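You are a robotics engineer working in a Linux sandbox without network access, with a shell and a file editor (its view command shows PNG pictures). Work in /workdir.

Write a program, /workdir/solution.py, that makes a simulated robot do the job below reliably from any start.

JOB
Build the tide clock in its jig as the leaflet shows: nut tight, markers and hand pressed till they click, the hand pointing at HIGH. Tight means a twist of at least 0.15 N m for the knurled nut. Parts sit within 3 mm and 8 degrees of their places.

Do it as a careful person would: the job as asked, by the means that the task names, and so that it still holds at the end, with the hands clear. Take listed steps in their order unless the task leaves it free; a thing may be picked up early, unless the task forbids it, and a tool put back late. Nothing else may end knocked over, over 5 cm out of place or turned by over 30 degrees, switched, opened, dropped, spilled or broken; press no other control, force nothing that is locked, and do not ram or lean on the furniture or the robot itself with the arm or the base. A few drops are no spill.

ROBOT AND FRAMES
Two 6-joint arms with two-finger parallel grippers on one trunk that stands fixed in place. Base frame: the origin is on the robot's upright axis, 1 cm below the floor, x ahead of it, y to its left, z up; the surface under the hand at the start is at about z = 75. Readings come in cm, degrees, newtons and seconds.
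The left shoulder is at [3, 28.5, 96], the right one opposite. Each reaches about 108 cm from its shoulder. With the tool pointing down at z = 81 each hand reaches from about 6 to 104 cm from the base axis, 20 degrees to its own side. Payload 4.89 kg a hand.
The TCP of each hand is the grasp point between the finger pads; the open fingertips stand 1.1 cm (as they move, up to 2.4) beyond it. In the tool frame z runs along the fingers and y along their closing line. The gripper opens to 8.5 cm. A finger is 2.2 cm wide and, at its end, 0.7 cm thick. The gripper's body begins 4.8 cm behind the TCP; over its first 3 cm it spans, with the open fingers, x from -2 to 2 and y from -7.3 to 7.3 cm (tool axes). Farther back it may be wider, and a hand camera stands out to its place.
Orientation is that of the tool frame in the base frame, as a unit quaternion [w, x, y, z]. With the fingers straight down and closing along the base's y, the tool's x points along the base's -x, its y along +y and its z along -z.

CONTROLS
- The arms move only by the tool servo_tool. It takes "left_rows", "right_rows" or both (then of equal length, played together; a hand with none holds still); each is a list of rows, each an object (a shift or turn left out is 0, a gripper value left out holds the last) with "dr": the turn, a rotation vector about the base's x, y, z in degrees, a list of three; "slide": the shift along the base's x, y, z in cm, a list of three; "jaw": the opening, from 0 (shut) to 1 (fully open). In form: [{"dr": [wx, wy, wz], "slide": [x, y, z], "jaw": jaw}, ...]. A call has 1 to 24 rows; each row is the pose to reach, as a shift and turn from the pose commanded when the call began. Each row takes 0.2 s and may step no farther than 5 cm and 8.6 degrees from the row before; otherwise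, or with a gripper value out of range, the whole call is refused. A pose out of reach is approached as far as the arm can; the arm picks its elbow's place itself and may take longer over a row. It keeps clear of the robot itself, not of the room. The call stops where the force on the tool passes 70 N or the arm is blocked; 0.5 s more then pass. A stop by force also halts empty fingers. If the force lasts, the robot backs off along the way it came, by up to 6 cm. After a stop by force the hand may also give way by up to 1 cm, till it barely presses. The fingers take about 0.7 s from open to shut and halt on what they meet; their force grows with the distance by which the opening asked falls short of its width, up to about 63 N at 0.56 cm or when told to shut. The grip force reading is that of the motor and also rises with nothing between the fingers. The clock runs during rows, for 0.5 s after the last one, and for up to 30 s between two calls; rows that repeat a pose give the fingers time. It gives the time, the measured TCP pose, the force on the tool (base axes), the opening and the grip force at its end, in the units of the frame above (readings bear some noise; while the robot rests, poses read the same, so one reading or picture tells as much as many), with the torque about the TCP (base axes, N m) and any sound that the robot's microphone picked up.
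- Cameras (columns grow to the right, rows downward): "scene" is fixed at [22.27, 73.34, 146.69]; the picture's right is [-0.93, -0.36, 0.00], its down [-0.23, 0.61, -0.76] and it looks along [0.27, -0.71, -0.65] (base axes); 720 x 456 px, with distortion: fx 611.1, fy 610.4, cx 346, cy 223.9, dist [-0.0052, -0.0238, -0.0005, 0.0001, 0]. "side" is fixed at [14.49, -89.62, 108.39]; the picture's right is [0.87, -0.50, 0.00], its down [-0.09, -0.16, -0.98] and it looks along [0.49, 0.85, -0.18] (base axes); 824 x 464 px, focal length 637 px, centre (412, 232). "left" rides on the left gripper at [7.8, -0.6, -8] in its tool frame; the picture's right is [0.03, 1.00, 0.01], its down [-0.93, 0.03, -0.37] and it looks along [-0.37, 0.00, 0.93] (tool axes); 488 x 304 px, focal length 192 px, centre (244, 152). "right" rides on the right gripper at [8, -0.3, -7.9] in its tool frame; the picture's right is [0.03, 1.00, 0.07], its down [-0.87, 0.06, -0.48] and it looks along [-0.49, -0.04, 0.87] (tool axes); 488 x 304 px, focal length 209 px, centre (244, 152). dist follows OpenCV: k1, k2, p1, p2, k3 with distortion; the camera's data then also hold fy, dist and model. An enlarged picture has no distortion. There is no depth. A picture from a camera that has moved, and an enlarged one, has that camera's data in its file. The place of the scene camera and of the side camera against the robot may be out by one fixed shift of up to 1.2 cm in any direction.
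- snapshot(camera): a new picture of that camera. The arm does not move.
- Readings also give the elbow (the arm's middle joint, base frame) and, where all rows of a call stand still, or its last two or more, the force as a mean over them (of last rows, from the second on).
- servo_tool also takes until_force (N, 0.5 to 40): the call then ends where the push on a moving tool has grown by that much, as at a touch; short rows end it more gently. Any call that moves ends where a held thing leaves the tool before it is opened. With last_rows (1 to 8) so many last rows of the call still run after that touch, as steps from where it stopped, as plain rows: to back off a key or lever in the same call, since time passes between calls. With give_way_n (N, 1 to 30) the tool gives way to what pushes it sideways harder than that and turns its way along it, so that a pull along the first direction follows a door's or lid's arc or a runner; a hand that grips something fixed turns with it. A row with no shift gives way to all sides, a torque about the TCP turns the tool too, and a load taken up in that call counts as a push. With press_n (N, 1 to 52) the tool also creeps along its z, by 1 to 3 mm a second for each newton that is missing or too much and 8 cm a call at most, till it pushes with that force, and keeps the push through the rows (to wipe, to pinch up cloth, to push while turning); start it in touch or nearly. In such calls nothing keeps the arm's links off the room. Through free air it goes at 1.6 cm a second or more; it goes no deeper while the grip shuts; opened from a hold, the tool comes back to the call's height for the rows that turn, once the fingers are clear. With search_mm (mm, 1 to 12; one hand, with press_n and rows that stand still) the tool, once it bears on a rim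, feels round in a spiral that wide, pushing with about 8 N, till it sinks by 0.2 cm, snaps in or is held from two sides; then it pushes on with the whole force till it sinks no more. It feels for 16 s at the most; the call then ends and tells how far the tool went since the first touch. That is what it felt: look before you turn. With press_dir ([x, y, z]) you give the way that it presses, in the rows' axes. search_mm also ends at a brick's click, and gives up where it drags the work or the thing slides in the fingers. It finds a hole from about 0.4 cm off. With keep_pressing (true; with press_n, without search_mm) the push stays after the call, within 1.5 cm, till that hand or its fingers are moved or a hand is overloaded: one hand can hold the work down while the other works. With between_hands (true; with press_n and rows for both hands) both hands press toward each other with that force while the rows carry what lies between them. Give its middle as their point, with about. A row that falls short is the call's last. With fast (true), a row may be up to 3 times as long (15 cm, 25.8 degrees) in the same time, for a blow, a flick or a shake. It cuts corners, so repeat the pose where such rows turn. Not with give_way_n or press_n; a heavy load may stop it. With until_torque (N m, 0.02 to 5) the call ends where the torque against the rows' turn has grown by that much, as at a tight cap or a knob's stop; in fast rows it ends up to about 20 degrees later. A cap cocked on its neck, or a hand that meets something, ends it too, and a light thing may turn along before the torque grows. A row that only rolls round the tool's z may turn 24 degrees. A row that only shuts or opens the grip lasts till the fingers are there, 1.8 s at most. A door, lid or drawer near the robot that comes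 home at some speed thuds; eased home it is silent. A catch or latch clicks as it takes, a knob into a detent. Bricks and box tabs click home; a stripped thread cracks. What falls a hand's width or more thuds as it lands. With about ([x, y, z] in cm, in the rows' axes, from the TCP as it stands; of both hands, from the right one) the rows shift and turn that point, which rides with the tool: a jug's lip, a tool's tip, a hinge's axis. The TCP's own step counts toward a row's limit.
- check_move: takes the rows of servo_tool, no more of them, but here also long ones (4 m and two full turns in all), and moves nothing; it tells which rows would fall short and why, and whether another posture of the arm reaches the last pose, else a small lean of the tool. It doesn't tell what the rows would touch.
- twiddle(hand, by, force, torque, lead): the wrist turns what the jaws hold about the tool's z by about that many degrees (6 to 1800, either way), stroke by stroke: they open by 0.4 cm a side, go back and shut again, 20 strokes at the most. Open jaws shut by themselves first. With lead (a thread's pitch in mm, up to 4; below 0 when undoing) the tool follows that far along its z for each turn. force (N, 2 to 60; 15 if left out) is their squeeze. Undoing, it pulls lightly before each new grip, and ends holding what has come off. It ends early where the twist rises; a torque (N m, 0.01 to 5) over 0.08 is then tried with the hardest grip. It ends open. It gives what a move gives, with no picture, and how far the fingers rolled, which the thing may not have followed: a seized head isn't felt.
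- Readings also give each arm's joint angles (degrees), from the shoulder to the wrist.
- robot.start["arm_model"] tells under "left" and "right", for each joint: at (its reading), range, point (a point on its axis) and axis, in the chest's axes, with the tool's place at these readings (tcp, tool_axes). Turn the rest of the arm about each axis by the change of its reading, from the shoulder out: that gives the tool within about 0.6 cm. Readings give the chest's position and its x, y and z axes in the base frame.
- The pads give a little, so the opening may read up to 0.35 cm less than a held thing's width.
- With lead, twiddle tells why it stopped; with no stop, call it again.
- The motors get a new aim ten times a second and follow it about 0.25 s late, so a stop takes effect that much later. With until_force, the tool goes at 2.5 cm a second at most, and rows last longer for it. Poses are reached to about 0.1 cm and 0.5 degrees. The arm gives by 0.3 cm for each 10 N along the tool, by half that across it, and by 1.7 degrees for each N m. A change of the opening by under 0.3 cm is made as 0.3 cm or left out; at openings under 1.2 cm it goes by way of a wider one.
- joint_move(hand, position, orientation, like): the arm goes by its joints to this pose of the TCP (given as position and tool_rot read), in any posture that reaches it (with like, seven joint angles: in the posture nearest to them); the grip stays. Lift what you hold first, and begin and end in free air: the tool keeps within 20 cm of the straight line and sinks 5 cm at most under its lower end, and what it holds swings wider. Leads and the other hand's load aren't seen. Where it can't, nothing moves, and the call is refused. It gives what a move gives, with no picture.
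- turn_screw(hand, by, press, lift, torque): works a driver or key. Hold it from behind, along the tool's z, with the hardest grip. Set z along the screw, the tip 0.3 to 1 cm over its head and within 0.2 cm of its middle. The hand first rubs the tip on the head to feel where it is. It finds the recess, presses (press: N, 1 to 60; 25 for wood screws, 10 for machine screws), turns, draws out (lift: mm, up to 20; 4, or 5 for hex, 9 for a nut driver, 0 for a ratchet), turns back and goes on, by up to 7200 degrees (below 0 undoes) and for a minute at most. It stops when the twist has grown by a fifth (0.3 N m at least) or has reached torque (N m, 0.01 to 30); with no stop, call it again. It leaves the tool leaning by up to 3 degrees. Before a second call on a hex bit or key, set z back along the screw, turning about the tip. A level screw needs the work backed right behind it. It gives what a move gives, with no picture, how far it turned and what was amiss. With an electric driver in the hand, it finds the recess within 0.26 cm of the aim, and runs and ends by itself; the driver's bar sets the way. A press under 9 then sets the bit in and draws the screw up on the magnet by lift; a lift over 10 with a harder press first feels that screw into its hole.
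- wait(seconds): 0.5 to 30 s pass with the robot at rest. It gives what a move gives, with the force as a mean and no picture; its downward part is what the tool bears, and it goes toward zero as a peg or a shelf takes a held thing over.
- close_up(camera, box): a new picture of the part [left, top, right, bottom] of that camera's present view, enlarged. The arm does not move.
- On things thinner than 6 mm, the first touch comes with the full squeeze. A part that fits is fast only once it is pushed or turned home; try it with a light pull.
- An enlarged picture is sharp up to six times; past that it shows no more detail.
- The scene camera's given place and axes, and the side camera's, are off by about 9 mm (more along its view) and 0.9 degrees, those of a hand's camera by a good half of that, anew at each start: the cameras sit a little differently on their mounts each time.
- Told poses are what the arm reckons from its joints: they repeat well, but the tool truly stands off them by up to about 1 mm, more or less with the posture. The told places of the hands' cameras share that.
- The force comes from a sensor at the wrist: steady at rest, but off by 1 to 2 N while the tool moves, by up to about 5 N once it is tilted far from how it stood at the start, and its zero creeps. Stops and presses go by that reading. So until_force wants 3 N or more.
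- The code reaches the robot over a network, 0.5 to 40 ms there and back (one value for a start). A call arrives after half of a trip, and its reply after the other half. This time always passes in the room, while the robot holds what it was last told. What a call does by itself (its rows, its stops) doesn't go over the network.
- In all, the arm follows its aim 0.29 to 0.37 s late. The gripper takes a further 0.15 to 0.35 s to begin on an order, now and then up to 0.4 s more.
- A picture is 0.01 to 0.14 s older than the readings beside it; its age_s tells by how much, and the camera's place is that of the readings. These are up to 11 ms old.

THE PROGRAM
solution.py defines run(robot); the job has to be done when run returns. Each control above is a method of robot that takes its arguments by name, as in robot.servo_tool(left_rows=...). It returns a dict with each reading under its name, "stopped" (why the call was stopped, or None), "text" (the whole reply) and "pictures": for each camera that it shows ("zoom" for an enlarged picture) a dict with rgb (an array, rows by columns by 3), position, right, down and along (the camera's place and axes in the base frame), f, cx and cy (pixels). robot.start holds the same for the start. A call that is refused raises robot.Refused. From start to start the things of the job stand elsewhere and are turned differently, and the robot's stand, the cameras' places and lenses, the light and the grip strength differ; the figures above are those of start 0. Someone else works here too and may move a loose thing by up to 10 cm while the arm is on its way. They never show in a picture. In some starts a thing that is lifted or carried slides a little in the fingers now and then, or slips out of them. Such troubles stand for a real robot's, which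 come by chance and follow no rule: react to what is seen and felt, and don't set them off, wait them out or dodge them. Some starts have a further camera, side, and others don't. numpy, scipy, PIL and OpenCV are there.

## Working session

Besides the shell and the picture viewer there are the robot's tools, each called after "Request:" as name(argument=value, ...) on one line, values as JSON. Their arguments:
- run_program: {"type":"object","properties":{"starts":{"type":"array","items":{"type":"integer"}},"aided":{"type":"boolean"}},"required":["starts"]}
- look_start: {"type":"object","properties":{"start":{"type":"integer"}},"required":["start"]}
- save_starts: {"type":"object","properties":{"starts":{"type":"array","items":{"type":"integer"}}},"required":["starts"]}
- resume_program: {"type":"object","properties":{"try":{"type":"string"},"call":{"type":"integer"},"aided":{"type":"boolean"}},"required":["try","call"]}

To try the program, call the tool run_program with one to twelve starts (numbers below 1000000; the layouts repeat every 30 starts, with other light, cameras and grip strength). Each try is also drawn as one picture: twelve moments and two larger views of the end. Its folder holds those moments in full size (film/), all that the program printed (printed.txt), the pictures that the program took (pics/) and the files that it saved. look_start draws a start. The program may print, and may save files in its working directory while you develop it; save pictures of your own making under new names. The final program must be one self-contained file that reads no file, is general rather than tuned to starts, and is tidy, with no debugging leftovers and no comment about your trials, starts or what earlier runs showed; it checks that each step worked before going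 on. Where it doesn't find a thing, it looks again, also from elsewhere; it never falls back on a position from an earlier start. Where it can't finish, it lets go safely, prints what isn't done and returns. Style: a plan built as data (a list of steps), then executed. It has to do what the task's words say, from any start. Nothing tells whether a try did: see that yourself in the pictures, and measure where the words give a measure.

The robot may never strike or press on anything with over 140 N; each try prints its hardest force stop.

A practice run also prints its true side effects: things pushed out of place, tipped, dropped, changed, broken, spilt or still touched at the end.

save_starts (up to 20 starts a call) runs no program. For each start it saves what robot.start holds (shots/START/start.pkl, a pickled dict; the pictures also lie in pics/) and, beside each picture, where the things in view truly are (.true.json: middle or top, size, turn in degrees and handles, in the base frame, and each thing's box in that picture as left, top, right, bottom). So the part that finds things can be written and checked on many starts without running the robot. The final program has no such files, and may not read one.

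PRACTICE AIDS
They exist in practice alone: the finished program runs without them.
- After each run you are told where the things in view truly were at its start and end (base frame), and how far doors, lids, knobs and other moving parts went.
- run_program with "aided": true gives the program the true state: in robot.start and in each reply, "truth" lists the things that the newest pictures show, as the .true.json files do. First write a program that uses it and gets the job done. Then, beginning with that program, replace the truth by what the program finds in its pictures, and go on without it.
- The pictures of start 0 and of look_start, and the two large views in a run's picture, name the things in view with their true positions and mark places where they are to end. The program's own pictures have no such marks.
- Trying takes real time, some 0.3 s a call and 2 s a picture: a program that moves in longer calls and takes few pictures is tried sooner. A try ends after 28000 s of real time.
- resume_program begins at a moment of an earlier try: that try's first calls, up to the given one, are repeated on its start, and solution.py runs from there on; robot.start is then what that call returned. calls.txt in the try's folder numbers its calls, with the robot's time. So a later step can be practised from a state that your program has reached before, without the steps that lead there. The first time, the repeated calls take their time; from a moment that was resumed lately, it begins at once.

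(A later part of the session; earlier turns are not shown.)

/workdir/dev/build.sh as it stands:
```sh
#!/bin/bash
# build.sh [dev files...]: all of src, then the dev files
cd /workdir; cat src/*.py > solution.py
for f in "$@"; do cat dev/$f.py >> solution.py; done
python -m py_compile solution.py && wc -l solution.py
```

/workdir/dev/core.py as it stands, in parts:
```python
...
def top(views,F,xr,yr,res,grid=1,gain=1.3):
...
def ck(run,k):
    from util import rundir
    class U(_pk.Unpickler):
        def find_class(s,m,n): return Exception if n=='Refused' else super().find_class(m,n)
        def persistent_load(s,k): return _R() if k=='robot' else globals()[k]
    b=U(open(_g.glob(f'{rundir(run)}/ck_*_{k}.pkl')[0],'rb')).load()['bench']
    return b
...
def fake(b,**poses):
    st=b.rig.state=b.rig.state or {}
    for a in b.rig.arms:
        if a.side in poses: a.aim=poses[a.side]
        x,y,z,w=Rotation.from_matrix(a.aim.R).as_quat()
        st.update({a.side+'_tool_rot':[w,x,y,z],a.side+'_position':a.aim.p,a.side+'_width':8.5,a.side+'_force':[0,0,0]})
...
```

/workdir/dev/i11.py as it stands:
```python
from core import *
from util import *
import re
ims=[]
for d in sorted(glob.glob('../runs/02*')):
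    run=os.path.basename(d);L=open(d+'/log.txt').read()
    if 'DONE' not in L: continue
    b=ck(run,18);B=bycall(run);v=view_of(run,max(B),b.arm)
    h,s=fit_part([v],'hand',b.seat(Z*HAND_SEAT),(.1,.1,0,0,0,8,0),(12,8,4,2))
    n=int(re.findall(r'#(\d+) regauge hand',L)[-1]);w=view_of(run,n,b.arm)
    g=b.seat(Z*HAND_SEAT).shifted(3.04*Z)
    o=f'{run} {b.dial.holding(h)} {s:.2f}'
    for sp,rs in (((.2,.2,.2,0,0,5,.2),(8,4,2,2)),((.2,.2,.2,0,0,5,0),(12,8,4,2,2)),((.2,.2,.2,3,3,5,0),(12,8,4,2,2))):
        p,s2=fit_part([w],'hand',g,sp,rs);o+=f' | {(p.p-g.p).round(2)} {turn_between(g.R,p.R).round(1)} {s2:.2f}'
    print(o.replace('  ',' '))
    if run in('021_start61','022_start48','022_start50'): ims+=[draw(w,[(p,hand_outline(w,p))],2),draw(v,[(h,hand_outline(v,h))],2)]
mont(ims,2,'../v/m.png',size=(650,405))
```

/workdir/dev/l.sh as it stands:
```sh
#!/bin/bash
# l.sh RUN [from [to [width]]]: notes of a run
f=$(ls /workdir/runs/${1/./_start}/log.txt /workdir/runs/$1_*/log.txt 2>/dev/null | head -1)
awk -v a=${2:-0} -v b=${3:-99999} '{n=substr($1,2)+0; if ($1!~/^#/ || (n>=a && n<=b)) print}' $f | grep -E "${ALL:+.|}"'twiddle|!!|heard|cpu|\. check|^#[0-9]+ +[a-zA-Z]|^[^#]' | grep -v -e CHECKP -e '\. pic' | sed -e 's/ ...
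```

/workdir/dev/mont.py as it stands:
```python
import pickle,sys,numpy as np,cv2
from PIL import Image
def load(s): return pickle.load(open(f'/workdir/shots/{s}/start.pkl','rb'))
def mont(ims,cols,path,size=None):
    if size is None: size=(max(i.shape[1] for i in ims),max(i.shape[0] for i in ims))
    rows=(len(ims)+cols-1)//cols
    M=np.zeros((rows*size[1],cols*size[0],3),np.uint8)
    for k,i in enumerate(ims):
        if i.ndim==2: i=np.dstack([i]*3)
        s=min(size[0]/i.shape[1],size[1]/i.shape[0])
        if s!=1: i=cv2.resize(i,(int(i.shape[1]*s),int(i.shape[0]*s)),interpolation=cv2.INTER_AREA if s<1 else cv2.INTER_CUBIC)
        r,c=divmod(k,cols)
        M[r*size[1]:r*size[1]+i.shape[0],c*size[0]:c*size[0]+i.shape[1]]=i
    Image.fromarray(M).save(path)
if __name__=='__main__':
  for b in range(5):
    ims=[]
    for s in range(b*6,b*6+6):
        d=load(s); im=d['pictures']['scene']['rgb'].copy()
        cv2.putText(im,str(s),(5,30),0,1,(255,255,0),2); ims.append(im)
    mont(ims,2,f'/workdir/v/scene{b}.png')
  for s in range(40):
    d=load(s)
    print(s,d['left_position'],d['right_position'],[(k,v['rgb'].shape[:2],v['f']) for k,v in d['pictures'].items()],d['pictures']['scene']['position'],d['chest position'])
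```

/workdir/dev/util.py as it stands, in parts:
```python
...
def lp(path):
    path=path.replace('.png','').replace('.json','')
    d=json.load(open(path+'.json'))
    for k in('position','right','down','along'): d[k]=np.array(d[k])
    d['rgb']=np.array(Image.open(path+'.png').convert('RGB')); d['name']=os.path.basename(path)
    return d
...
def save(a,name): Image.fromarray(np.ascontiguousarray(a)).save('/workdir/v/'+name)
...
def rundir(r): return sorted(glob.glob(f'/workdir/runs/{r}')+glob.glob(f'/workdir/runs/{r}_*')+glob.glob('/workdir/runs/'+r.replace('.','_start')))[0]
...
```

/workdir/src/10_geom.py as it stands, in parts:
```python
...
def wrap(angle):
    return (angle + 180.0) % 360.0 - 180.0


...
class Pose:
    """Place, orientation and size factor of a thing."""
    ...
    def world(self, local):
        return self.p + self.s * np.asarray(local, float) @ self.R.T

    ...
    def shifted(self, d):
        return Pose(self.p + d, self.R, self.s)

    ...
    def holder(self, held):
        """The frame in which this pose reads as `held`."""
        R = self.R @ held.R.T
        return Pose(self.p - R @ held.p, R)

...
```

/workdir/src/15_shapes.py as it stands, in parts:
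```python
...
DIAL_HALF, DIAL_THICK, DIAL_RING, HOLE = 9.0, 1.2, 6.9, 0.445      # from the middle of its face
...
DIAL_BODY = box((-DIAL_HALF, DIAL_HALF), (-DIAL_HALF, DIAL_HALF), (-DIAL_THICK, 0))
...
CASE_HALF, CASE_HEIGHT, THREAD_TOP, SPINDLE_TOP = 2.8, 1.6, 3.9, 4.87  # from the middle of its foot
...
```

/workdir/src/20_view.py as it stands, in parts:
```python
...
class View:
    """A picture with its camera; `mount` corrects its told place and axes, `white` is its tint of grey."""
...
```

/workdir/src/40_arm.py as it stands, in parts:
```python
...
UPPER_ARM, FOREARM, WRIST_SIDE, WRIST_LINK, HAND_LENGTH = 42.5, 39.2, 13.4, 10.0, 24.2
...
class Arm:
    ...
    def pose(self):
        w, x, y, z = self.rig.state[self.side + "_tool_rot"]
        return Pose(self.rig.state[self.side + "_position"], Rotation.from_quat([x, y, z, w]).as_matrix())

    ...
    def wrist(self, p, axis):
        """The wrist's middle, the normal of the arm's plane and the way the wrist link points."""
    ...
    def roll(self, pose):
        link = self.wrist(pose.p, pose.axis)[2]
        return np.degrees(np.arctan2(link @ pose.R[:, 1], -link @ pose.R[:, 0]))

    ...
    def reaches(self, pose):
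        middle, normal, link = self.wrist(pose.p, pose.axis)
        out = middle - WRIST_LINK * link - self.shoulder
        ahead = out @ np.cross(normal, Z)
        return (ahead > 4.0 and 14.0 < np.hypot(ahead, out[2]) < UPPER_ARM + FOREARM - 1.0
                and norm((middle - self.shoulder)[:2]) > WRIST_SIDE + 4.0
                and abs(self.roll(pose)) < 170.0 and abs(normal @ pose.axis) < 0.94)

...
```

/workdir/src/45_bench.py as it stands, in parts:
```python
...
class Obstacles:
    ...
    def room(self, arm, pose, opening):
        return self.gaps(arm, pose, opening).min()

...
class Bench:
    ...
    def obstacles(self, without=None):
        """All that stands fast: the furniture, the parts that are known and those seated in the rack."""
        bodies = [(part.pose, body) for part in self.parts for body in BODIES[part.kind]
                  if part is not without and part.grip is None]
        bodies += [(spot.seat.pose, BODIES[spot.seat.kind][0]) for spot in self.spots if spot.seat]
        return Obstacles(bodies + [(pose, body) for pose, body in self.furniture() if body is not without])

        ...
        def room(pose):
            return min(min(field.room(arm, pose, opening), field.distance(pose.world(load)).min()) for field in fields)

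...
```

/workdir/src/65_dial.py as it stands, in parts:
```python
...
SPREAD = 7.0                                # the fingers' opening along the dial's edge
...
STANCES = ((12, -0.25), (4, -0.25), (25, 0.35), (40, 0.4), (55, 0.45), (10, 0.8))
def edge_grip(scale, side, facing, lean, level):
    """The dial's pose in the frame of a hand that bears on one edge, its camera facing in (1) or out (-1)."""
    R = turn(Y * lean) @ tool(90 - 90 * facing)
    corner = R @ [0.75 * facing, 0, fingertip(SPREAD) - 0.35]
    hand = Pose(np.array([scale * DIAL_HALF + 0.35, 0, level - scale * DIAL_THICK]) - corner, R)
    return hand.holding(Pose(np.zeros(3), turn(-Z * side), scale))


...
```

```bash
cd /workdir && ALL=1 dev/l.sh 025.56 | grep -n -B12 -A3 SETBACK | cut -c1-230 | head -90; cd dev; python i11.py 2>&1 | tail -20
```

```text
163-#190 stands washer [ 0.05 -0.03 0. ] 0.848
164-#190 STEP screw the nut tight
165-#192 . t255.5 R[ 54.72 -14.98 85.05] F[0.2 0.1 0. ] T[-0.02 0.04 0.01] w8.53 g0.1 
166-#195 . t259.3 R[ 53.76 -12.94 85.05] F[ 1. -0.5 0. ] T[0.07 0.12 0.04] w8.53 g0.0 
167-#196 made out nut <[ 53.37 -14.37 73.91] yaw0.0 tilt0.0> 0.976 [ 0.29 -0.73]
168-#199 . t263.6 R[ 53.32 -14.35 79.48] F[0.4 0. 0. ] T[0. 0.08 0.02] w3.32 g0.0 
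169-#199 take nut <[ 53.37 -14.37 73.91] yaw0.0 tilt0.0> right <[ 53.37 -14.37 76.48] yaw-165.0 tilt180.0> -0.072 3.306 True
170-#200 stands nut [0. 0.01 0. ] 0.954
171-#201 . t266.9 {'until_force': 4} R[ 53.34 -14.35 76.48] F[ 0.5 -0.3 0.4] T[0.05 0.06 0. ] w3.32 g0.0 
172-#202 . t269.0 R[ 53.33 -14.34 76.48] F[ 0.5 -0.1 0.2] T[0.02 0.07 0.01] w2.2 g50.3 
173-#202 gripped 2.200 2.206
174-#203 . t271.1 R[ 53.37 -14.33 79.26] F[ 0. -0.7 -0.4] T[ 0.11 -0.01 0. ] w1.83 g0.8 {'stopped': 'stopped in row 7 (right hand): the held thing left the tool'}
175:#203 SETBACK screw the nut tight Setback('a part was lost or stopped while it was carried') fit_nut bring fetch take carry
176-#204 . t272.2 R[ 53.37 -14.33 79.26] F[ 0. -0.3 -0.4] T[0.05 0. 0. ] w2.39 g0.0 
177-#205 . t274.1 R[ 53.35 -14.33 83.28] F[-0.2 0.3 -0.8] T[-0.07 -0.03 -0.02] w2.39 g0.2 
178-#207 . t276.2 R[ 54.74 -14.9 84.85] F[-0.6 -0.2 0.2] T[ 0.03 -0.08 -0.01] w8.49 g0.1 
--
323-#348 . t653.9 R[ 49.11 -20.74 76.38] F[0.6 0.6 0.5] T[-0.09 0.07 0.03] w1.64 g42.0 
324-#349 . t655.2 R[ 49.11 -20.74 76.38] F[0.6 0.4 0.4] T[-0.06 0.06 0.02] w2.48 g0.1 
325-#350 . t657.2 R[ 49.07 -20.72 79.59] F[0.1 0.6 0.3] T[-0.09 0. 0. ] w2.48 g0.0 
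326-#352 . t659.4 R[ 49.94 -21.84 84.94] F[-0.9 0.1 0.2] T[-0.01 -0.15 0.02] w8.53 g0.0 
327-#355 . t663.7 R[ 49.29 -19.32 84.9 ] F[-0.2 0. 0.8] T[ 0. -0.04 0.01] w8.53 g0.1 
328-#356 made out marker <[ 49.48 -20.77 74.65] axis-180 tilt90.0> 0.861 [-0. 0.03]
329-#359 . t668.3 R[ 47.55 -20.81 79.4 ] F[-1.7 -1.9 1.6] T[ 0.22 -0.07 0.2 ] w2.85 g0.0 
330-#359 take white marker <[ 49.48 -20.77 74.65] axis-180 tilt90.0> right <[ 47.58 -20.78 76.38] axis0 tilt142.0> 5.811 2.804 True
331-#360 . t671.9 {'until_force': 4} R[ 47.58 -20.78 76.4 ] F[-2. -1.7 1.1] T[ 0.2 -0.15 0.17] w2.85 g0.2 
332-#361 . t673.4 R[ 47.57 -20.78 76.4 ] F[-1.9 -1.7 1.5] T[ 0.2 -0.13 0.18] w1.64 g46.8 
333-#361 gripped 1.640 1.704
334-#362 . t675.8 R[ 47.57 -20.77 79.57] F[-1.7 -2. 1.1] T[ 0.23 -0.11 0.18] w1.64 g47.3 
335:#362 SETBACK press the white marker in at 9 o'clock Setback('no smooth path for the right arm') fit_marker set_in bring hover route path
336-#363 . t678.0 R[ 47.61 -20.78 83.56] F[-1.3 -2.4 0.6] T[ 0.27 -0.1 0.21] w1.64 g47.4 
337-#365 . t679.5 R[ 47.71 -20.7 78.92] F[-1.6 -2.2 1. ] T[ 0.26 -0.12 0.2 ] w1.64 g46.7 
338-#365 lay down white marker <[ 49.5 -20.73 74.58] axis-180 tilt86.2>
--
340-#367 . t683.6 R[ 47.68 -20.71 76.53] F[-1.7 -1.4 1.1] T[ 0.18 -0.16 0.15] w1.64 g47.2 
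341-#368 . t685.0 R[ 47.68 -20.71 76.53] F[-1.8 -1.3 1.2] T[ 0.16 -0.15 0.13] w2.51 g0.2 
342-#369 . t686.9 R[ 47.73 -20.69 79.7 ] F[-1.6 -1.6 0.8] T[ 0.19 -0.14 0.14] w2.51 g0.1 
343-#371 . t689.4 R[ 49.94 -21.77 84.95] F[-0.3 0.7 0. ] T[-0.11 -0.06 0.02] w8.53 g0.0 
344-#374 . t693.7 R[ 49.3 -19.32 84.92] F[-0.5 0. 0.5] T[ 0. -0.09 0.01] w8.53 g0.0 
345-#375 made out marker <[ 49.41 -20.72 74.64] axis-180 tilt90.0> 1.000 [0. 0.03]
346-#378 . t698.3 R[ 47.49 -20.77 79.34] F[-1.6 -1.9 2. ] T[ 0.23 -0.02 0.19] w2.79 g0.1 
347-#378 take white marker <[ 49.41 -20.72 74.64] axis-180 tilt90.0> right <[ 47.51 -20.73 76.36] axis0 tilt142.0> 5.996 2.804 True
348-#379 . t701.7 {'until_force': 4} R[ 47.53 -20.7 76.39] F[-1.9 -1.7 1.7] T[ 0.19 -0.08 0.18] w2.85 g0.0 
349-#380 . t703.9 R[ 47.52 -20.7 76.4 ] F[-1.7 -1.8 1.4] T[ 0.2 -0.09 0.19] w1.64 g42.1 
350-#380 gripped 1.640 1.704
351-#381 . t706.2 R[ 47.54 -20.74 79.55] F[-1.2 -2.8 0.5] T[ 0.32 -0.09 0.26] w1.64 g42.1 
352:#381 SETBACK press the white marker in at 9 o'clock Setback('no smooth path for the right arm') fit_marker set_in bring hover route path
353-#382 . t708.5 R[ 47.55 -20.73 83.49] F[-1. -1.7 0.8] T[ 0.21 -0.06 0.18] w1.64 g42.3 
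354-#384 . t709.9 R[ 47.73 -20.67 78.95] F[-1.2 -1.7 1.5] T[ 0.21 -0.05 0.17] w1.64 g41.4 
355-#384 lay down white marker <[ 49.5 -20.73 74.58] axis180 tilt85.9>
--
357-#386 . t714.1 R[ 47.77 -20.71 76.52] F[-1.4 -1.5 1.6] T[ 0.18 -0.09 0.13] w1.64 g42.1 
358-#387 . t715.5 R[ 47.77 -20.71 76.52] F[-1.6 -1.3 1.3] T[ 0.15 -0.11 0.13] w2.51 g0.1 
359-#388 . t717.4 R[ 47.75 -20.76 79.71] F[-1.6 -1.9 1. ] T[ 0.23 -0.12 0.16] w2.51 g0.1 
360-#390 . t719.9 R[ 49.99 -21.78 84.96] F[-0.4 0.1 0.2] T[-0.02 -0.07 -0.01] w8.53 g0.0 
361-#393 . t724.2 R[ 49.26 -19.29 84.93] F[-0.1 -0.2 0.3] T[ 0.03 -0.04 0.01] w8.53 g0.0 
362-#394 made out marker <[ 49.42 -20.74 74.63] axis-179 tilt90.0> 0.981 [0. 0.03]
363-#397 . t728.8 R[ 47.47 -20.79 79.33] F[-1.4 -1.6 1.3] T[ 0.19 -0.06 0.16] w2.79 g0.0 
364-#397 take white marker <[ 49.42 -20.74 74.63] axis-179 tilt90.0> right <[ 47.52 -20.76 76.35] axis1 tilt142.0> 6.111 2.804 True
365-#398 . t732.1 {'until_force': 4} R[ 47.48 -20.72 76.35] F[-1.7 -1.8 1.4] T[ 0.21 -0.1 0.17] w2.79 g0.2 
366-#399 . t733.5 R[ 47.47 -20.73 76.38] F[-2. -1.4 1.3] T[ 0.15 -0.15 0.14] w1.64 g42.2 
367-#399 gripped 1.640 1.704
368-#400 . t735.8 R[ 47.5 -20.77 79.54] F[-1.8 -2.3 0.7] T[ 0.26 -0.17 0.21] w1.64 g42.3 
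369:#400 SETBACK press the white marker in at 9 o'clock Setback('no smooth path for the right arm') fit_marker set_in bring hover route path
370-#400 Traceback (most recent call last):
371- File "solution.py", line 2301, in run
372- persist(b,*step)
021_start65 <[ 0.04 -0.04 1.21] yaw-0.3 tilt0.0> 0.93 | [-0.04 0.01 -0.03] [0. 0. 0.3] 0.91 | [-0.31 0.02 0.32] [0. 0. 0.3] 0.91 | [-0.27 0.02 0.27] [-0.2 -0.6 0.3] 0.90
021_start66 <[ 0.02 -0.01 1.26] yaw1.6 tilt0.0> 0.93 | [-0.06 -0.01 -0.05] [0. 0. 0.1] 0.56 | [-0.14 -0.02 0.11] [0. 0. 1.4] 0.56 | [-0.11 -0.02 0.09] [-0.1 -1.5 0.9] 0.56
022_start41 <[-0.01 -0.01 1.19] yaw-1.0 tilt0.0> 0.93 | [-0.04 -0.15 0.09] [ 0.  0. -0.8] 0.64 | [-0.08 -0.08 0.21] [ 0.  0. -0.8] 0.64 | [-0.09 -0.04 0.25] [ 4.1 0.7 -1.1] 0.66
022_start42 <[0.01 0.  1.1 ] yaw0.3 tilt0.0> 0.92 | [-0.03 -0.05 0.02] [0. 0. 0.1] 0.83 | [-0.1 -0.04 -0.09] [0. 0. 0.1] 0.84 | [-0.15 -0.02 -0.2 ] [-0.8 3.8 0.7] 0.88
022_start45 <[-0.01 0.08 1.23] yaw-0.5 tilt0.0> 0.95 | [-0.07 -0.18 0.15] [0. 0. 0.] 0.74 | [-0.08 -0.17 0.16] [0. 0. 0.] 0.72 | [-0.08 -0.18 0.14] [ 1.6 -0.4 0.2] 0.72
022_start46 <[-0.01 -0.02 1.12] yaw-0.7 tilt0.0> 1.00 | [-0.1 -0.12 0.05] [0. 0. 0.5] 0.62 | [-0.13 -0.05 0.15] [0. 0. 0.7] 0.62 | [-0.17 0.06 0.26] [ 3.9 1.8 -0.6] 0.69
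022_start47 <[-0.03 0.06 1.1 ] yaw2.1 tilt0.0> 0.92 | [-0.1 -0.08 0.07] [ 0.  0. -0.5] 0.82 | [-0.07 -0.02 0.17] [ 0.  0. -0.5] 0.83 | [-0.07 -0.03 0.13] [ 3.2 -1.3 0.3] 0.82
022_start48 <[ 0.  -0.04 1.16] yaw2.5 tilt0.0> 0.93 | [-0.18 0.11 0.16] [ 0.  0. -3.8] 0.82 | [-0.22 0.16 0.05] [ 0.  0. -3.8] 0.83 | [-0.22 0.16 0.06] [ 0.4 0.5 -3.6] 0.84
022_start49 <[-0.06 -0.08 1.18] yaw0.6 tilt0.0> 0.92 | [-0.17 0.05 -0.07] [ 0. 0. -0.] 0.49 | [-0.12 0.09 -0.15] [0. 0. 0.] 0.49 | [-0.15 0.04 -0.08] [-3.3 0.7 0.4] 0.52
022_start50 <[ 0.01 -0.1  1.26] yaw-1.1 tilt0.0> 0.95 | [-0.03 0.12 0.01] [0. 0. 0.] 0.55 | [-0.15 0.11 0.19] [0. 0. 1.2] 0.59 | [-0.12 0.11 0.21] [ 1.9 -2.9 0.5] 0.56
024_start41 <[-0.04 0.  1.19] yaw0.6 tilt0.0> 0.91 | [-0.07 -0.11 0.04] [0. 0. 0.2] 0.66 | [-0.08 -0.1  0.05] [0. 0. 0.2] 0.67 | [-0.09 -0.05 0.12] [ 4.5 1.1 -0.3] 0.69
025_start43 <[-0.02 0.02 1.15] yaw0.1 tilt0.0> 0.93 | [-0.07 -0.1  0. ] [ 0. -0. 1.] 0.50 | [-0.15 -0.04 0.14] [-0. -0.  0.8] 0.44 | [-0.09 -0.08 0.05] [ 1.7 2.2 -0.3] 0.46
025_start44 <[ 0.01 -0.07 1.15] yaw-0.1 tilt0.0> 0.93 | [-0.06 0.01 -0.04] [0. 0. 0.1] 0.49 | [-0.11 0.05 0.04] [0. 0. 0.2] 0.50 | [-0.1  0.06 0.04] [ 2.6 -0.2 0.2] 0.50
025_start51 <[-0.02 0.01 1.13] yaw0.8 tilt0.0> 0.92 | [-0.02 0.1  0.07] [ 0.  0. -0.4] 0.81 | [-0.11 0.23 -0.13] [ 0.  0. -0.4] 0.81 | [-0.11 0.21 -0.13] [-2.  0.1 -0.1] 0.80
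025_start52 <[0.02 0.  1.26] yaw-0.8 tilt0.0> 0.93 | [-0.06 -0.05 -0.01] [ 0.  0. -0.3] 0.52 | [ 0.1 -0.1 -0.16] [ 0.  0. -0.6] 0.64 | [ 0.09 -0.1 -0.17] [-0.3 2.9 -1.2] 0.62
025_start53 <[-0.01 0.07 1.12] yaw0.5 tilt0.0> 0.92 | [0.02 0.02 0.01] [ 0.  0. -0.4] 0.72 | [-0.13 0.02 -0.03] [ 0.  0. -0.2] 0.72 | [ 0.03 0.23 -0.28] [-1.8 0.5 0.3] 0.73
025_start54 <[-0.06 0.05 1.13] yaw-0.3 tilt0.0> 0.92 | [-0.03 -0.09 0. ] [0. 0. 0.7] 0.37 | [-0.01 -0.15 -0.13] [0. 0. 0.2] 0.37 | [-0.07 -0.13 -0.08] [ 4.2 2.2 -0.3] 0.46
025_start55 <[-0.04 -0.03 1.12] yaw-0.9 tilt0.0> 0.94 | [-0.11 -0.06 -0. ] [0. 0. 0.1] 0.56 | [-0.11 -0.07 -0.02] [0. 0. 0.1] 0.55 | [-0.12 0.01 0.18] [-0.9 2.4 -0.7] 0.59
025_start58 <[-0.01 -0.04 1.18] yaw-0.1 tilt0.0> 0.93 | [-0.04 0.02 -0.03] [ 0. 0. -0.] 0.83 | [-0.26 0.01 0.25] [ 0. 0. -0.] 0.81 | [-0.25 0.01 0.21] [2. 0.6 0. ] 0.81
025_start59 <[ 0.02 -0.03 1.15] yaw-0.7 tilt0.0> 0.93 | [-0.01 0.02 -0.02] [ 0.  0. -0.1] 0.72 | [ 0.04 -0.09 -0.18] [ 0.  0. -0.1] 0.74 | [ 0.05 -0.08 -0.19] [ 1.1 -0.1 -0.1] 0.72
```

View /workdir/runs/025_start57/film.png

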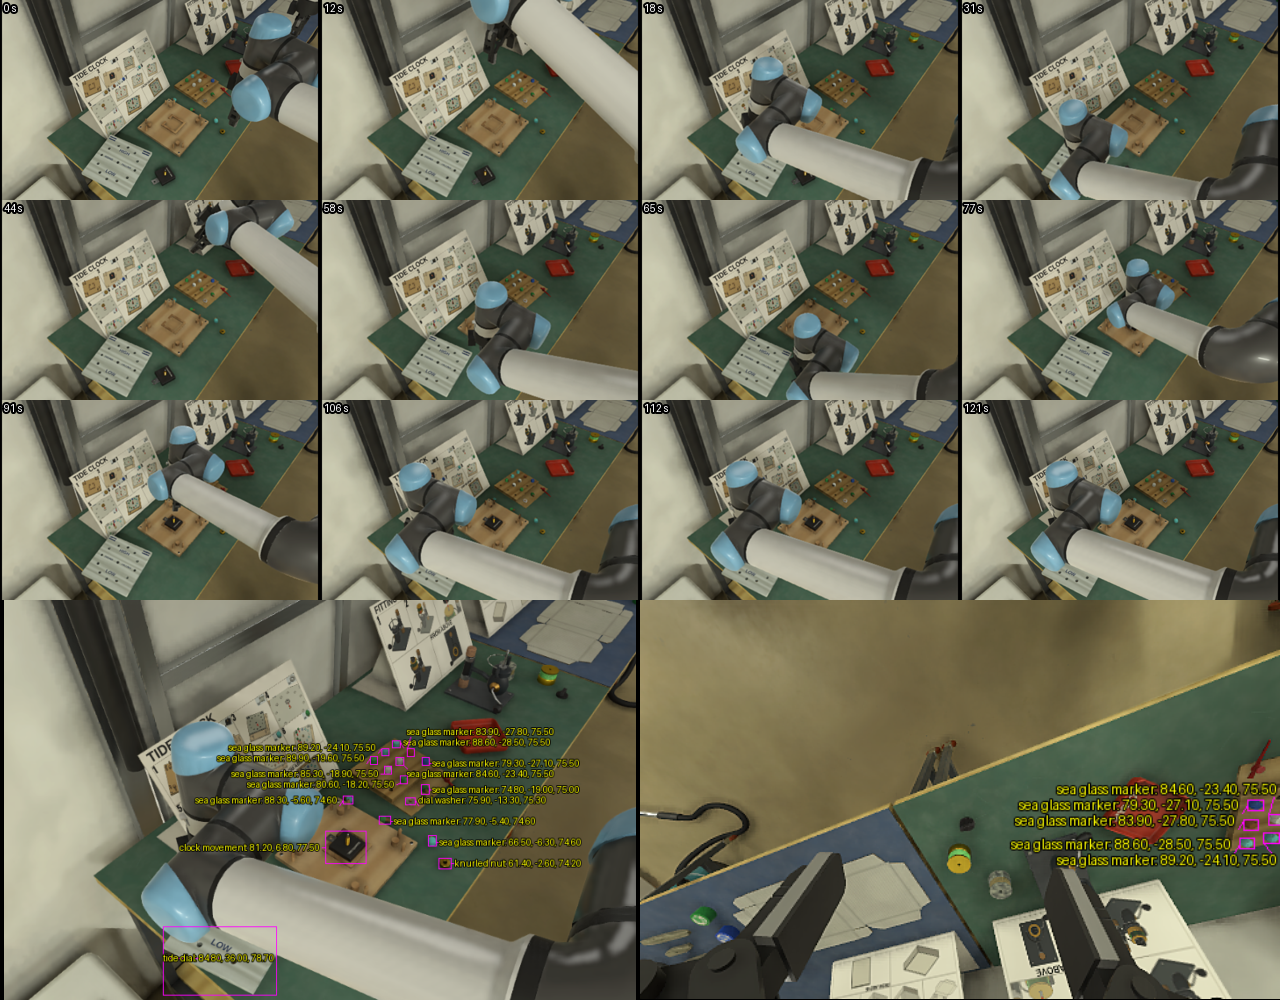

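```bash
cd /workdir && cat dev/core.py dev/ed.py dev/res.sh; ls runs/025_start57 runs/025_start56; dev/l.sh 025.57 | tail -22 | cut -c1-200; ls runs | grep 27
```

```text
import glob as _g
for _f in sorted(_g.glob('/workdir/src/*.py')): exec(compile(open(_f).read(),_f,'exec'))
np.set_printoptions(precision=3,suppress=True,linewidth=170)
def top(views,F,xr,yr,res,grid=1,gain=1.3):
    xs=np.arange(xr[1],xr[0],-res);ys=np.arange(yr[1],yr[0],-res)
    M=np.zeros((len(xs),len(ys),3),np.float32)
    for v in views:
        im,ok=v.flat(F,xs,ys);M[ok]=im[ok]
    M=np.clip(M*gain,0,255).astype(np.uint8)
    if grid:
      for x in np.arange(np.ceil(xr[0]/grid)*grid,xr[1],grid):
        r=int(round((xr[1]-x)/res))
        cv2.putText(M,f'{x:g}',(0,r+4),0,.35,(255,0,255),1)
        for y in np.arange(np.ceil(yr[0]/grid)*grid,yr[1],grid):
            c=int(round((yr[1]-y)/res));M[max(r-1,0):r+1,max(c-1,0):c+1]=(255,0,255)
            cv2.putText(M,f'{y:g}',(c-6,10),0,.35,(255,0,255),1)
    return M
Pose.__repr__=lambda s:f"<{s.p.round(2)} yaw{s.yaw:.1f} tilt{s.tilt:.1f} s{s.s:.4f}>"
def note(*a): print(*[f'{x:.3f}' if isinstance(x,(float,np.floating)) else x for x in a])
import pickle as _pk
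class _R:
    def check_move(s,**k): return {'text':'every row is in reach'}
def ck(run,k):
    from util import rundir
    class U(_pk.Unpickler):
        def find_class(s,m,n): return Exception if n=='Refused' else super().find_class(m,n)
        def persistent_load(s,k): return _R() if k=='robot' else globals()[k]
    b=U(open(_g.glob(f'{rundir(run)}/ck_*_{k}.pkl')[0],'rb')).load()['bench']
    return b
_B={}
def view_of(run,n,arm):
    from util import bycall,lp
    if run not in _B: _B[run]=bycall(run)
    return View(lp(_B[run][n]),arm.mount,arm.white)
def _rep(s):
    if 20<s.tilt<160: return f"<{s.p.round(2)} axis{heading(s.axis):.1f} tilt{s.tilt:.1f}>"
    return f"<{s.p.round(2)} yaw{s.yaw:.1f} tilt{s.tilt:.1f}>"
Pose.__repr__=_rep
def fake(b,**poses):
    st=b.rig.state=b.rig.state or {}
    for a in b.rig.arms:
        if a.side in poses: a.aim=poses[a.side]
        x,y,z,w=Rotation.from_matrix(a.aim.R).as_quat()
        st.update({a.side+'_tool_rot':[w,x,y,z],a.side+'_position':a.aim.p,a.side+'_width':8.5,a.side+'_force':[0,0,0]})
def hand_of(run,n,arm):
    return view_of(run,n,arm).told.holder(arm.bracket)
def sub(p,*pairs):
    p=_f(p);s=open(p).read()
    for a,b in zip(pairs[::2],pairs[1::2]):
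        assert s.count(a)==1,(p,a,s.count(a)); s=s.replace(a,b)
    open(p,'w').write(s)
def cut(p,a,b,new=''):
    p=_f(p);s=open(p).read();i=s.index(a);j=s.index(b,i+1) if b else len(s);open(p,'w').write(s[:i]+new+s[j:])
def _f(p):
    import glob
    return glob.glob(f'/workdir/src/{p}*')[0] if isinstance(p,int) or p[0].isdigit() else '/workdir/'+p
#!/bin/bash
# res.sh RUNDIR K [STOP] [extra dev files]: build a program that resumes at step K
cd /workdir; f=$(ls runs/$1/ck_*_$2.pkl | tail -1); dev/build.sh trace full "${@:4}" >/dev/null
echo "_BLOB='$(base64 -w0 $f)'" >> solution.py; echo "_STOP=${3:-99}" >> solution.py; echo $f
runs/025_start56:
calls.txt
ck_127_2.pkl
ck_166_3.pkl
ck_190_4.pkl
ck_247_5.pkl
ck_274_6.pkl
ck_305_7.pkl
ck_332_8.pkl
ck_47_0.pkl
ck_81_1.pkl
film
film.png
log.txt
pics
printed.txt
solution.py

runs/025_start57:
calls.txt
ck_50_0.pkl
ck_83_1.pkl
film
film.png
log.txt
pics
printed.txt
solution.py
#65 gripped 5.740 5.711
#68 bring movement <[80.07 6.87 77.61] yaw177.6 tilt179.8>
#69 regauge movement [-0.05 0.02 -0.04] 0.987 0.958 [-0.05 0.02 -0.04] [ 0. 0.34 -0.26] 0.904
#74 felt [0. 0. 0.] [0. 0. 0.] 0.027 -0.250 [-0.6 -0.1 4.1]
#83 movement sits <[-0.02 0.04 -0.06] yaw-0.1 tilt1.3> 0.898
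#83 STEP lay the dial over the movement
#89 dial measured left <[84.75 36.07 79.24] yaw-80.0 tilt0.2> 0.981
#89 dial off <[ 3.55 29.33 1.52] yaw-77.6 tilt0.0>
#89 SETBACK lay the dial over the movement Setback('the hands cannot both get at the dial') fit_dial next_dial_move
#95 dial measured left <[84.75 36.08 79.27] yaw-80.0 tilt0.2> 0.983
#95 dial off <[ 3.54 29.33 1.55] yaw-77.6 tilt0.0>
#95 SETBACK lay the dial over the movement Setback('the hands cannot both get at the dial') fit_dial next_dial_move
#101 dial measured left <[84.76 36.08 79.23] yaw-80.0 tilt0.2> 0.984
#101 dial off <[ 3.55 29.33 1.52] yaw-77.6 tilt0.0>
#101 SETBACK lay the dial over the movement Setback('the hands cannot both get at the dial') fit_dial next_dial_move
#101 Traceback (most recent call last):
 File "solution.py", line 2301, in run
 persist(b,*step)
 ~~~~~~~^^^^^^^^^
 File "solution.py", line 2221, in persist
 raise Setback("could not " + title)
<run_path>.Setback: could not lay the dial over the movement
012_start27
```

```bash
cd /workdir/dev && ALL=1 ./l.sh 025.57 | tail -32 | grep check | head; cat > j1.py <<'E'
exec(open('core.py').read())
b=ck('025.57',1);fake(b)
seat = Pose(b.jig.world(Z * (CASE_HEIGHT + DIAL_THICK)), b.jig.R, b.scale)
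print(b.dial,seat,b.leaflet,b.pedestal,b.table,b.scale)
ob=b.obstacles(DIAL_BODY)
def ext(arm,pose):
    middle, normal, link = arm.wrist(pose.p, pose.axis)
    out = middle - WRIST_LINK * link - arm.shoulder
    ahead = out @ np.cross(normal, Z)
    return np.hypot(ahead,out[2]),arm.roll(pose),normal@pose.axis
for side in (0,90,180,270):
  print('side',side,wrap(b.dial.yaw+side-90))
  for arm in b.rig.arms:
    for st in STANCES+((65,0.5),(75,.5)):
      for facing in (1,-1):
        g=edge_grip(b.scale,side+90-90*arm.sign,facing,*st)
        p=b.dial.holder(g)
        if arm is b.right and side in (90,180) or (st==STANCES[0]): print('  ',arm.side,st,facing,arm.reaches(p),arm.reaches(p.shifted(5*Z)),np.round(ext(arm,p),2),round(ob.room(arm,p,SPREAD),2))
E
python j1.py
```

```text
<[84.73 36.1  79.28] yaw-80.0 tilt0.0> <[80.04  6.87 77.72] yaw-2.4 tilt0.0> <[95.71  8.24 73.62] axis177.8 tilt59.7> <[84.73 36.1  79.28] yaw-80.0 tilt0.0> 73.6970010818404 1.0198740165841775
side 0 -169.97699009633646
   left (12, -0.25) 1 True True [73.44 74.21  0.2 ] 2.28
   left (12, -0.25) -1 True True [  73.44 -105.79    0.2 ] 2.28
   right (12, -0.25) 1 False False [110.04 -54.95  -0.17] 2.28
   right (12, -0.25) -1 False False [110.04 125.05  -0.17] 2.28
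side 90 -79.97699009633645
   left (12, -0.25) 1 False False [83.8  -3.7  -0.01] 2.28
   left (12, -0.25) -1 False False [ 83.8  176.3   -0.01] 2.28
   right (12, -0.25) 1 False False [  87.88 -148.47   -0.11] 2.28
   right (12, -0.25) -1 False False [87.88 31.53 -0.11] 2.28
   right (4, -0.25) 1 False False [  90.59 -149.03   -0.04] 2.28
   right (4, -0.25) -1 False False [90.59 30.97 -0.04] 2.28
   right (25, 0.35) 1 False False [  84.16 -148.7    -0.24] 2.3
   right (25, 0.35) -1 False False [84.16 31.3  -0.24] 2.3
   right (40, 0.4) 1 False False [  81.25 -151.05   -0.38] 2.31
   right (40, 0.4) -1 False False [81.25 28.95 -0.38] 2.31
   right (55, 0.45) 1 True True [  80.46 -156.23   -0.5 ] 2.32
   right (55, 0.45) -1 True True [80.46 23.77 -0.5 ] -0.3
   right (10, 0.8) 1 False False [  88.6  -148.57   -0.09] 2.4
   right (10, 0.8) -1 False False [88.6  31.43 -0.09] 2.4
   right (65, 0.5) 1 False True [  81.34 -161.49   -0.56] -2.79
   right (65, 0.5) -1 False True [81.34 18.51 -0.56] -2.79
   right (75, 0.5) 1 False False [  83.36 -168.17   -0.61] -8.04
   right (75, 0.5) -1 False False [83.36 11.83 -0.61] -8.04
side 180 10.023009903663535
   left (12, -0.25) 1 True True [ 65.78 -82.73  -0.21] 2.28
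   left (12, -0.25) -1 True True [65.78 97.27 -0.21] 2.28
   right (12, -0.25) 1 False False [ 92.16 110.53   0.2 ] 2.28
   right (12, -0.25) -1 False False [ 92.16 -69.47   0.2 ] 2.28
   right (4, -0.25) 1 False False [ 93.89 111.99   0.06] 2.28
   right (4, -0.25) -1 False False [ 93.89 -68.01   0.06] 2.28
   right (25, 0.35) 1 False False [ 89.71 108.86   0.4 ] 2.3
   right (25, 0.35) -1 False False [ 89.71 -71.14   0.4 ] 2.3
   right (40, 0.4) 1 False False [ 87.53 108.18   0.62] 2.31
   right (40, 0.4) -1 False False [ 87.53 -71.82   0.62] -0.76
   right (55, 0.45) 1 False False [ 86.39 109.7    0.8 ] 0.71
   right (55, 0.45) -1 False False [ 86.39 -70.3    0.8 ] -2.78
   right (10, 0.8) 1 False False [ 92.65 110.87   0.16] 2.4
   right (10, 0.8) -1 False False [ 92.65 -69.13   0.16] 2.4
   right (65, 0.5) 1 False False [ 86.45 113.4    0.89] -0.95
   right (65, 0.5) -1 False False [ 86.45 -66.6    0.89] -3.22
   right (75, 0.5) 1 False False [ 87.77 122.99   0.95] -4.17
   right (75, 0.5) -1 False False [ 87.77 -57.01   0.95] -5.15
side 270 100.02300990366354
   left (12, -0.25) 1 False False [ 52.98 174.46   0.02] 2.28
   left (12, -0.25) -1 True True [52.98 -5.54  0.02] 2.28
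   right (12, -0.25) 1 False False [113.76  23.97   0.09] 2.28
   right (12, -0.25) -1 False False [ 113.76 -156.03    0.09] 2.28
```

```bash
cd /workdir && python - <<'E'
import cv2,glob,numpy as np
ims=[]
for s in (43,44,51,52,53,54,55,58,59):
    f=sorted(glob.glob(f'runs/025_start{s}/film/*'))[-1]
    im=cv2.imread(f);ims.append(cv2.resize(im,(600,380)))
cv2.imwrite('v/m.png',np.vstack([np.hstack(ims[i:i+3]) for i in (0,3,6)]))
E
```

```text
(no output)
```

View /workdir/v/m.png

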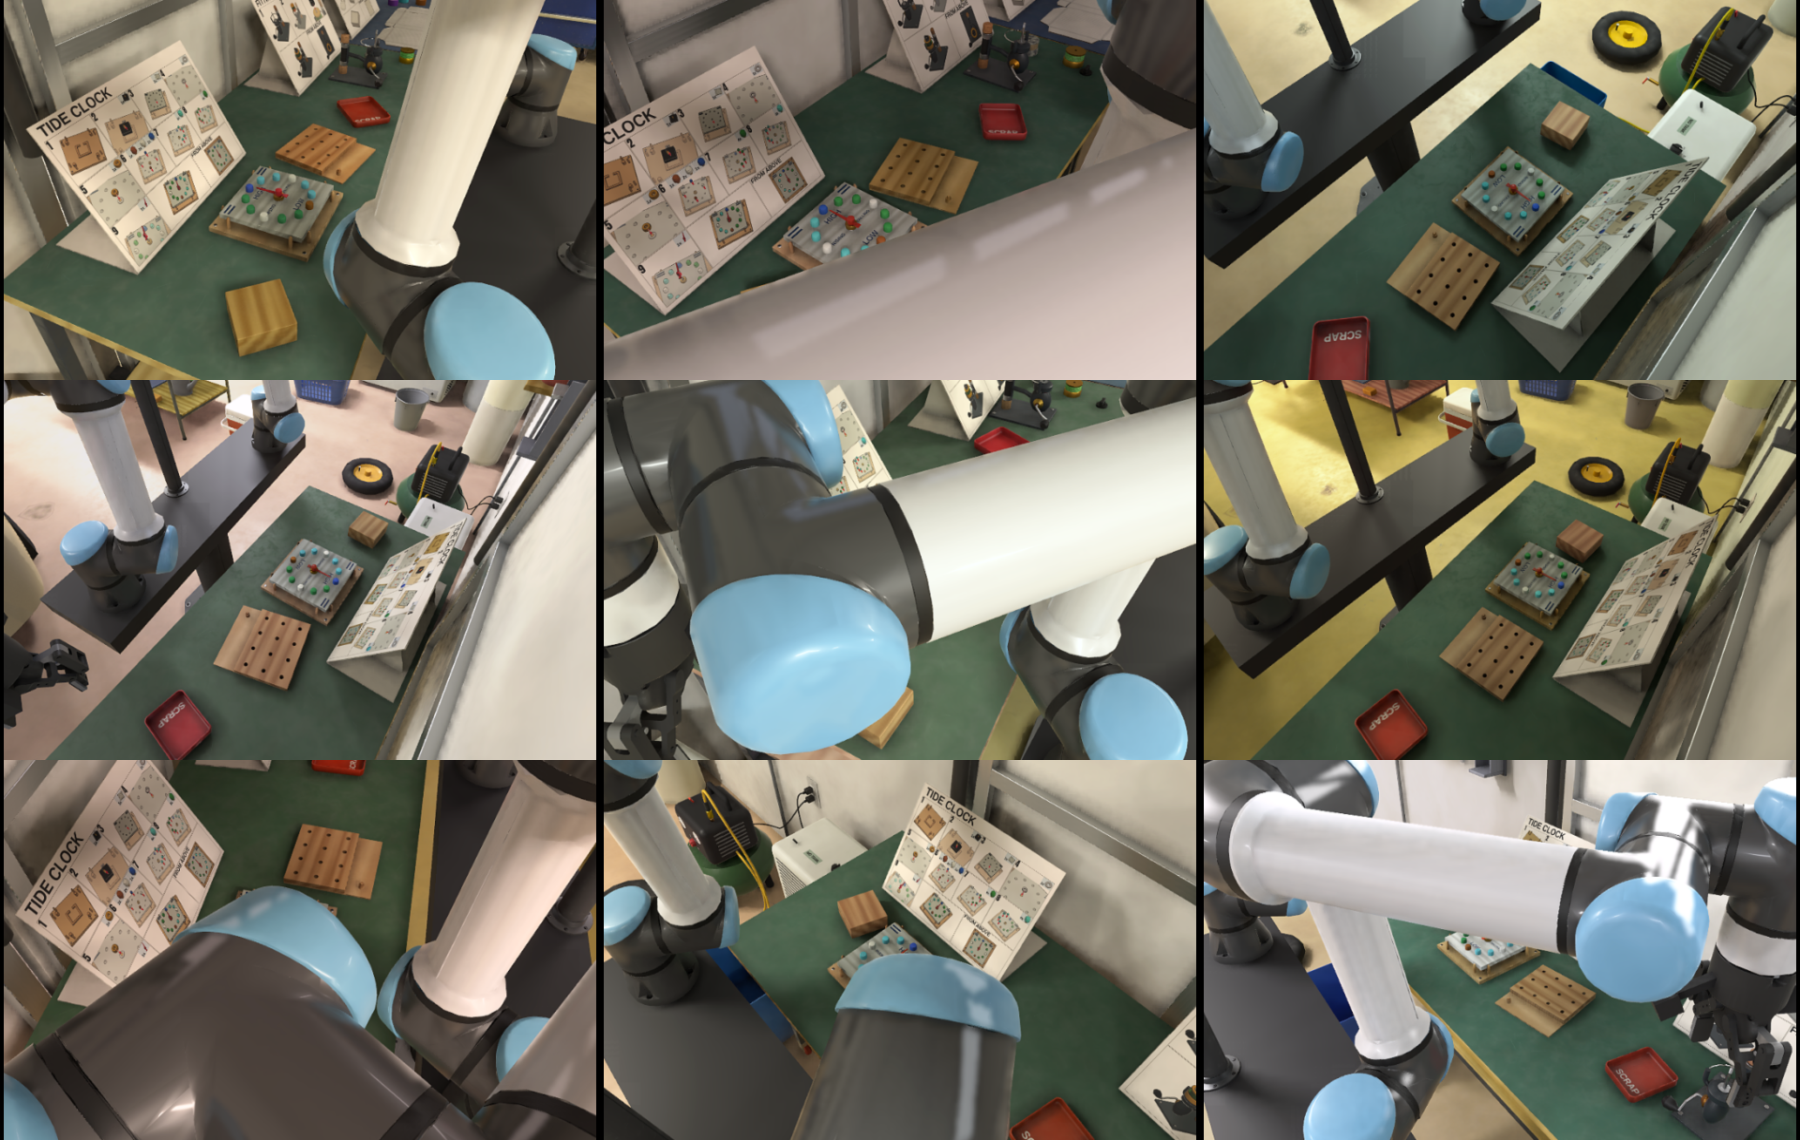

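```bash
cd /workdir/dev && cat util.py | head -40; ls ../runs/025_start43/pics | head -8; grep -n "def flat" -A14 ../src/20_view.py
```

```text
import json,glob,numpy as np,cv2,os,sys
from PIL import Image
sys.path.insert(0,'/workdir/dev'); sys.path.insert(0,'/workdir')
from mont import mont,load
def lp(path):
    path=path.replace('.png','').replace('.json','')
    d=json.load(open(path+'.json'))
    for k in('position','right','down','along'): d[k]=np.array(d[k])
    d['rgb']=np.array(Image.open(path+'.png').convert('RGB')); d['name']=os.path.basename(path)
    return d
def pics(run,pat='*'):
    return [lp(p) for p in sorted(glob.glob(f'/workdir/runs/{run}/pics/{pat}.png'),key=lambda s:int(os.path.basename(s).split('_')[0]))]
def stitch(ps):
    f=ps[0]['f']
    x0=min(-p['cx']*f/p['f'] for p in ps);y0=min(-p['cy']*f/p['f'] for p in ps)
    x1=max((p['rgb'].shape[1]-p['cx'])*f/p['f'] for p in ps);y1=max((p['rgb'].shape[0]-p['cy'])*f/p['f'] for p in ps)
    M=np.zeros((int(y1-y0)+1,int(x1-x0)+1,3),np.uint8)
    for p in ps:
        s=f/p['f']
        A=np.array([[s,0,-p['cx']*s-x0],[0,s,-p['cy']*s-y0]])
        cv2.warpAffine(p['rgb'],A,M.shape[1::-1],dst=M,borderMode=cv2.BORDER_TRANSPARENT)
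    return M
def save(a,name): Image.fromarray(np.ascontiguousarray(a)).save('/workdir/v/'+name)
def draw(v,items,up=1,crop=None,gain=1.):
    "items: list of (pose, edges)"
    im=np.clip(v.rgb*gain,0,255).astype(np.uint8)
    im=cv2.resize(im,None,fx=up,fy=up,interpolation=cv2.INTER_CUBIC)
    for pose,edges in items:
        for loc,n in edges:
            if len(loc)==0: continue
            for u in (v.project(pose.world(loc))+.5)*up-.5:
                i,j=int(round(u[1])),int(round(u[0]))
                if 0<=i<im.shape[0] and 0<=j<im.shape[1]: im[i,j]=(255,0,255)
    if crop is not None:
        c=(v.project(np.array(crop[0]))*up).astype(int);h=int(crop[1]*v.pixels_per_cm(np.array(crop[0]))*up/2)
        im=cv2.getRectSubPix(im,(2*h,2*h),(float(c[0]),float(c[1])))
    return np.ascontiguousarray(im[::-1,::-1])
def rundir(r): return sorted(glob.glob(f'/workdir/runs/{r}')+glob.glob(f'/workdir/runs/{r}_*')+glob.glob('/workdir/runs/'+r.replace('.','_start')))[0]
def bycall(r):
    run=rundir(r)
000_left.json
000_left.png
000_right.json
000_right.png
000_scene.json
000_scene.png
000_side.json
000_side.png
75:    def flat(self, frame, xs, ys):
76-        """The picture laid onto the x-y plane of a frame (rows along x), and where it is valid."""
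77-        grid = np.stack(np.broadcast_arrays(xs[:, None], ys[None, :], 0.0), -1)
78-        uv = self.project(frame.world(grid))
79-        return self.sample(uv), self.shows(uv)
80-
81-    def edges(self, uv, normals, reach, image=None):
82-        """The distance along each normal to the strongest colour edge, and its strength.
83-
84-        With a one-channel image, only a fall of its value along the normal counts.
85-        """
86-        steps = np.arange(-reach - 2, reach + 2.1, 0.5)
87-        line = uv[:, None] + steps[None, :, None] * normals[:, None]
88-        along = (normals[:, ::-1] * [1, -1])[:, None]
89-        values = sum(self.sample(line + k * along, image) for k in (-1.5, 0, 1.5)) / 3
```

```bash
cd /workdir/dev && cat > j2.py <<'E'
exec(open('core.py').read())
from util import *
ims=[]
for r in ('025.43','025.51','025.52','025.54','025.58','022.41','022.42','022.45','022.46','022.47','022.48','022.49'):
    d=rundir(r);b=ck(r,1)
    row=[]
    for f in (sorted(glob.glob(d+'/film/*'))[-1],):
        p=lp(d+'/pics/000_scene');p['rgb']=np.array(Image.open(f).convert('RGB').resize(p['rgb'].shape[1::-1]))
        v=View(p)
        F=Pose(b.dial.world(-Z*1.2),b.dial.R)
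        im=top([v],F,(-10,10),(-10,10),0.06,2)
        ims.append(im)
save(np.vstack([np.hstack(ims[i:i+4]) for i in (0,4,8)]),'m.png')
E
python j2.py
```

```text
(no output)
```

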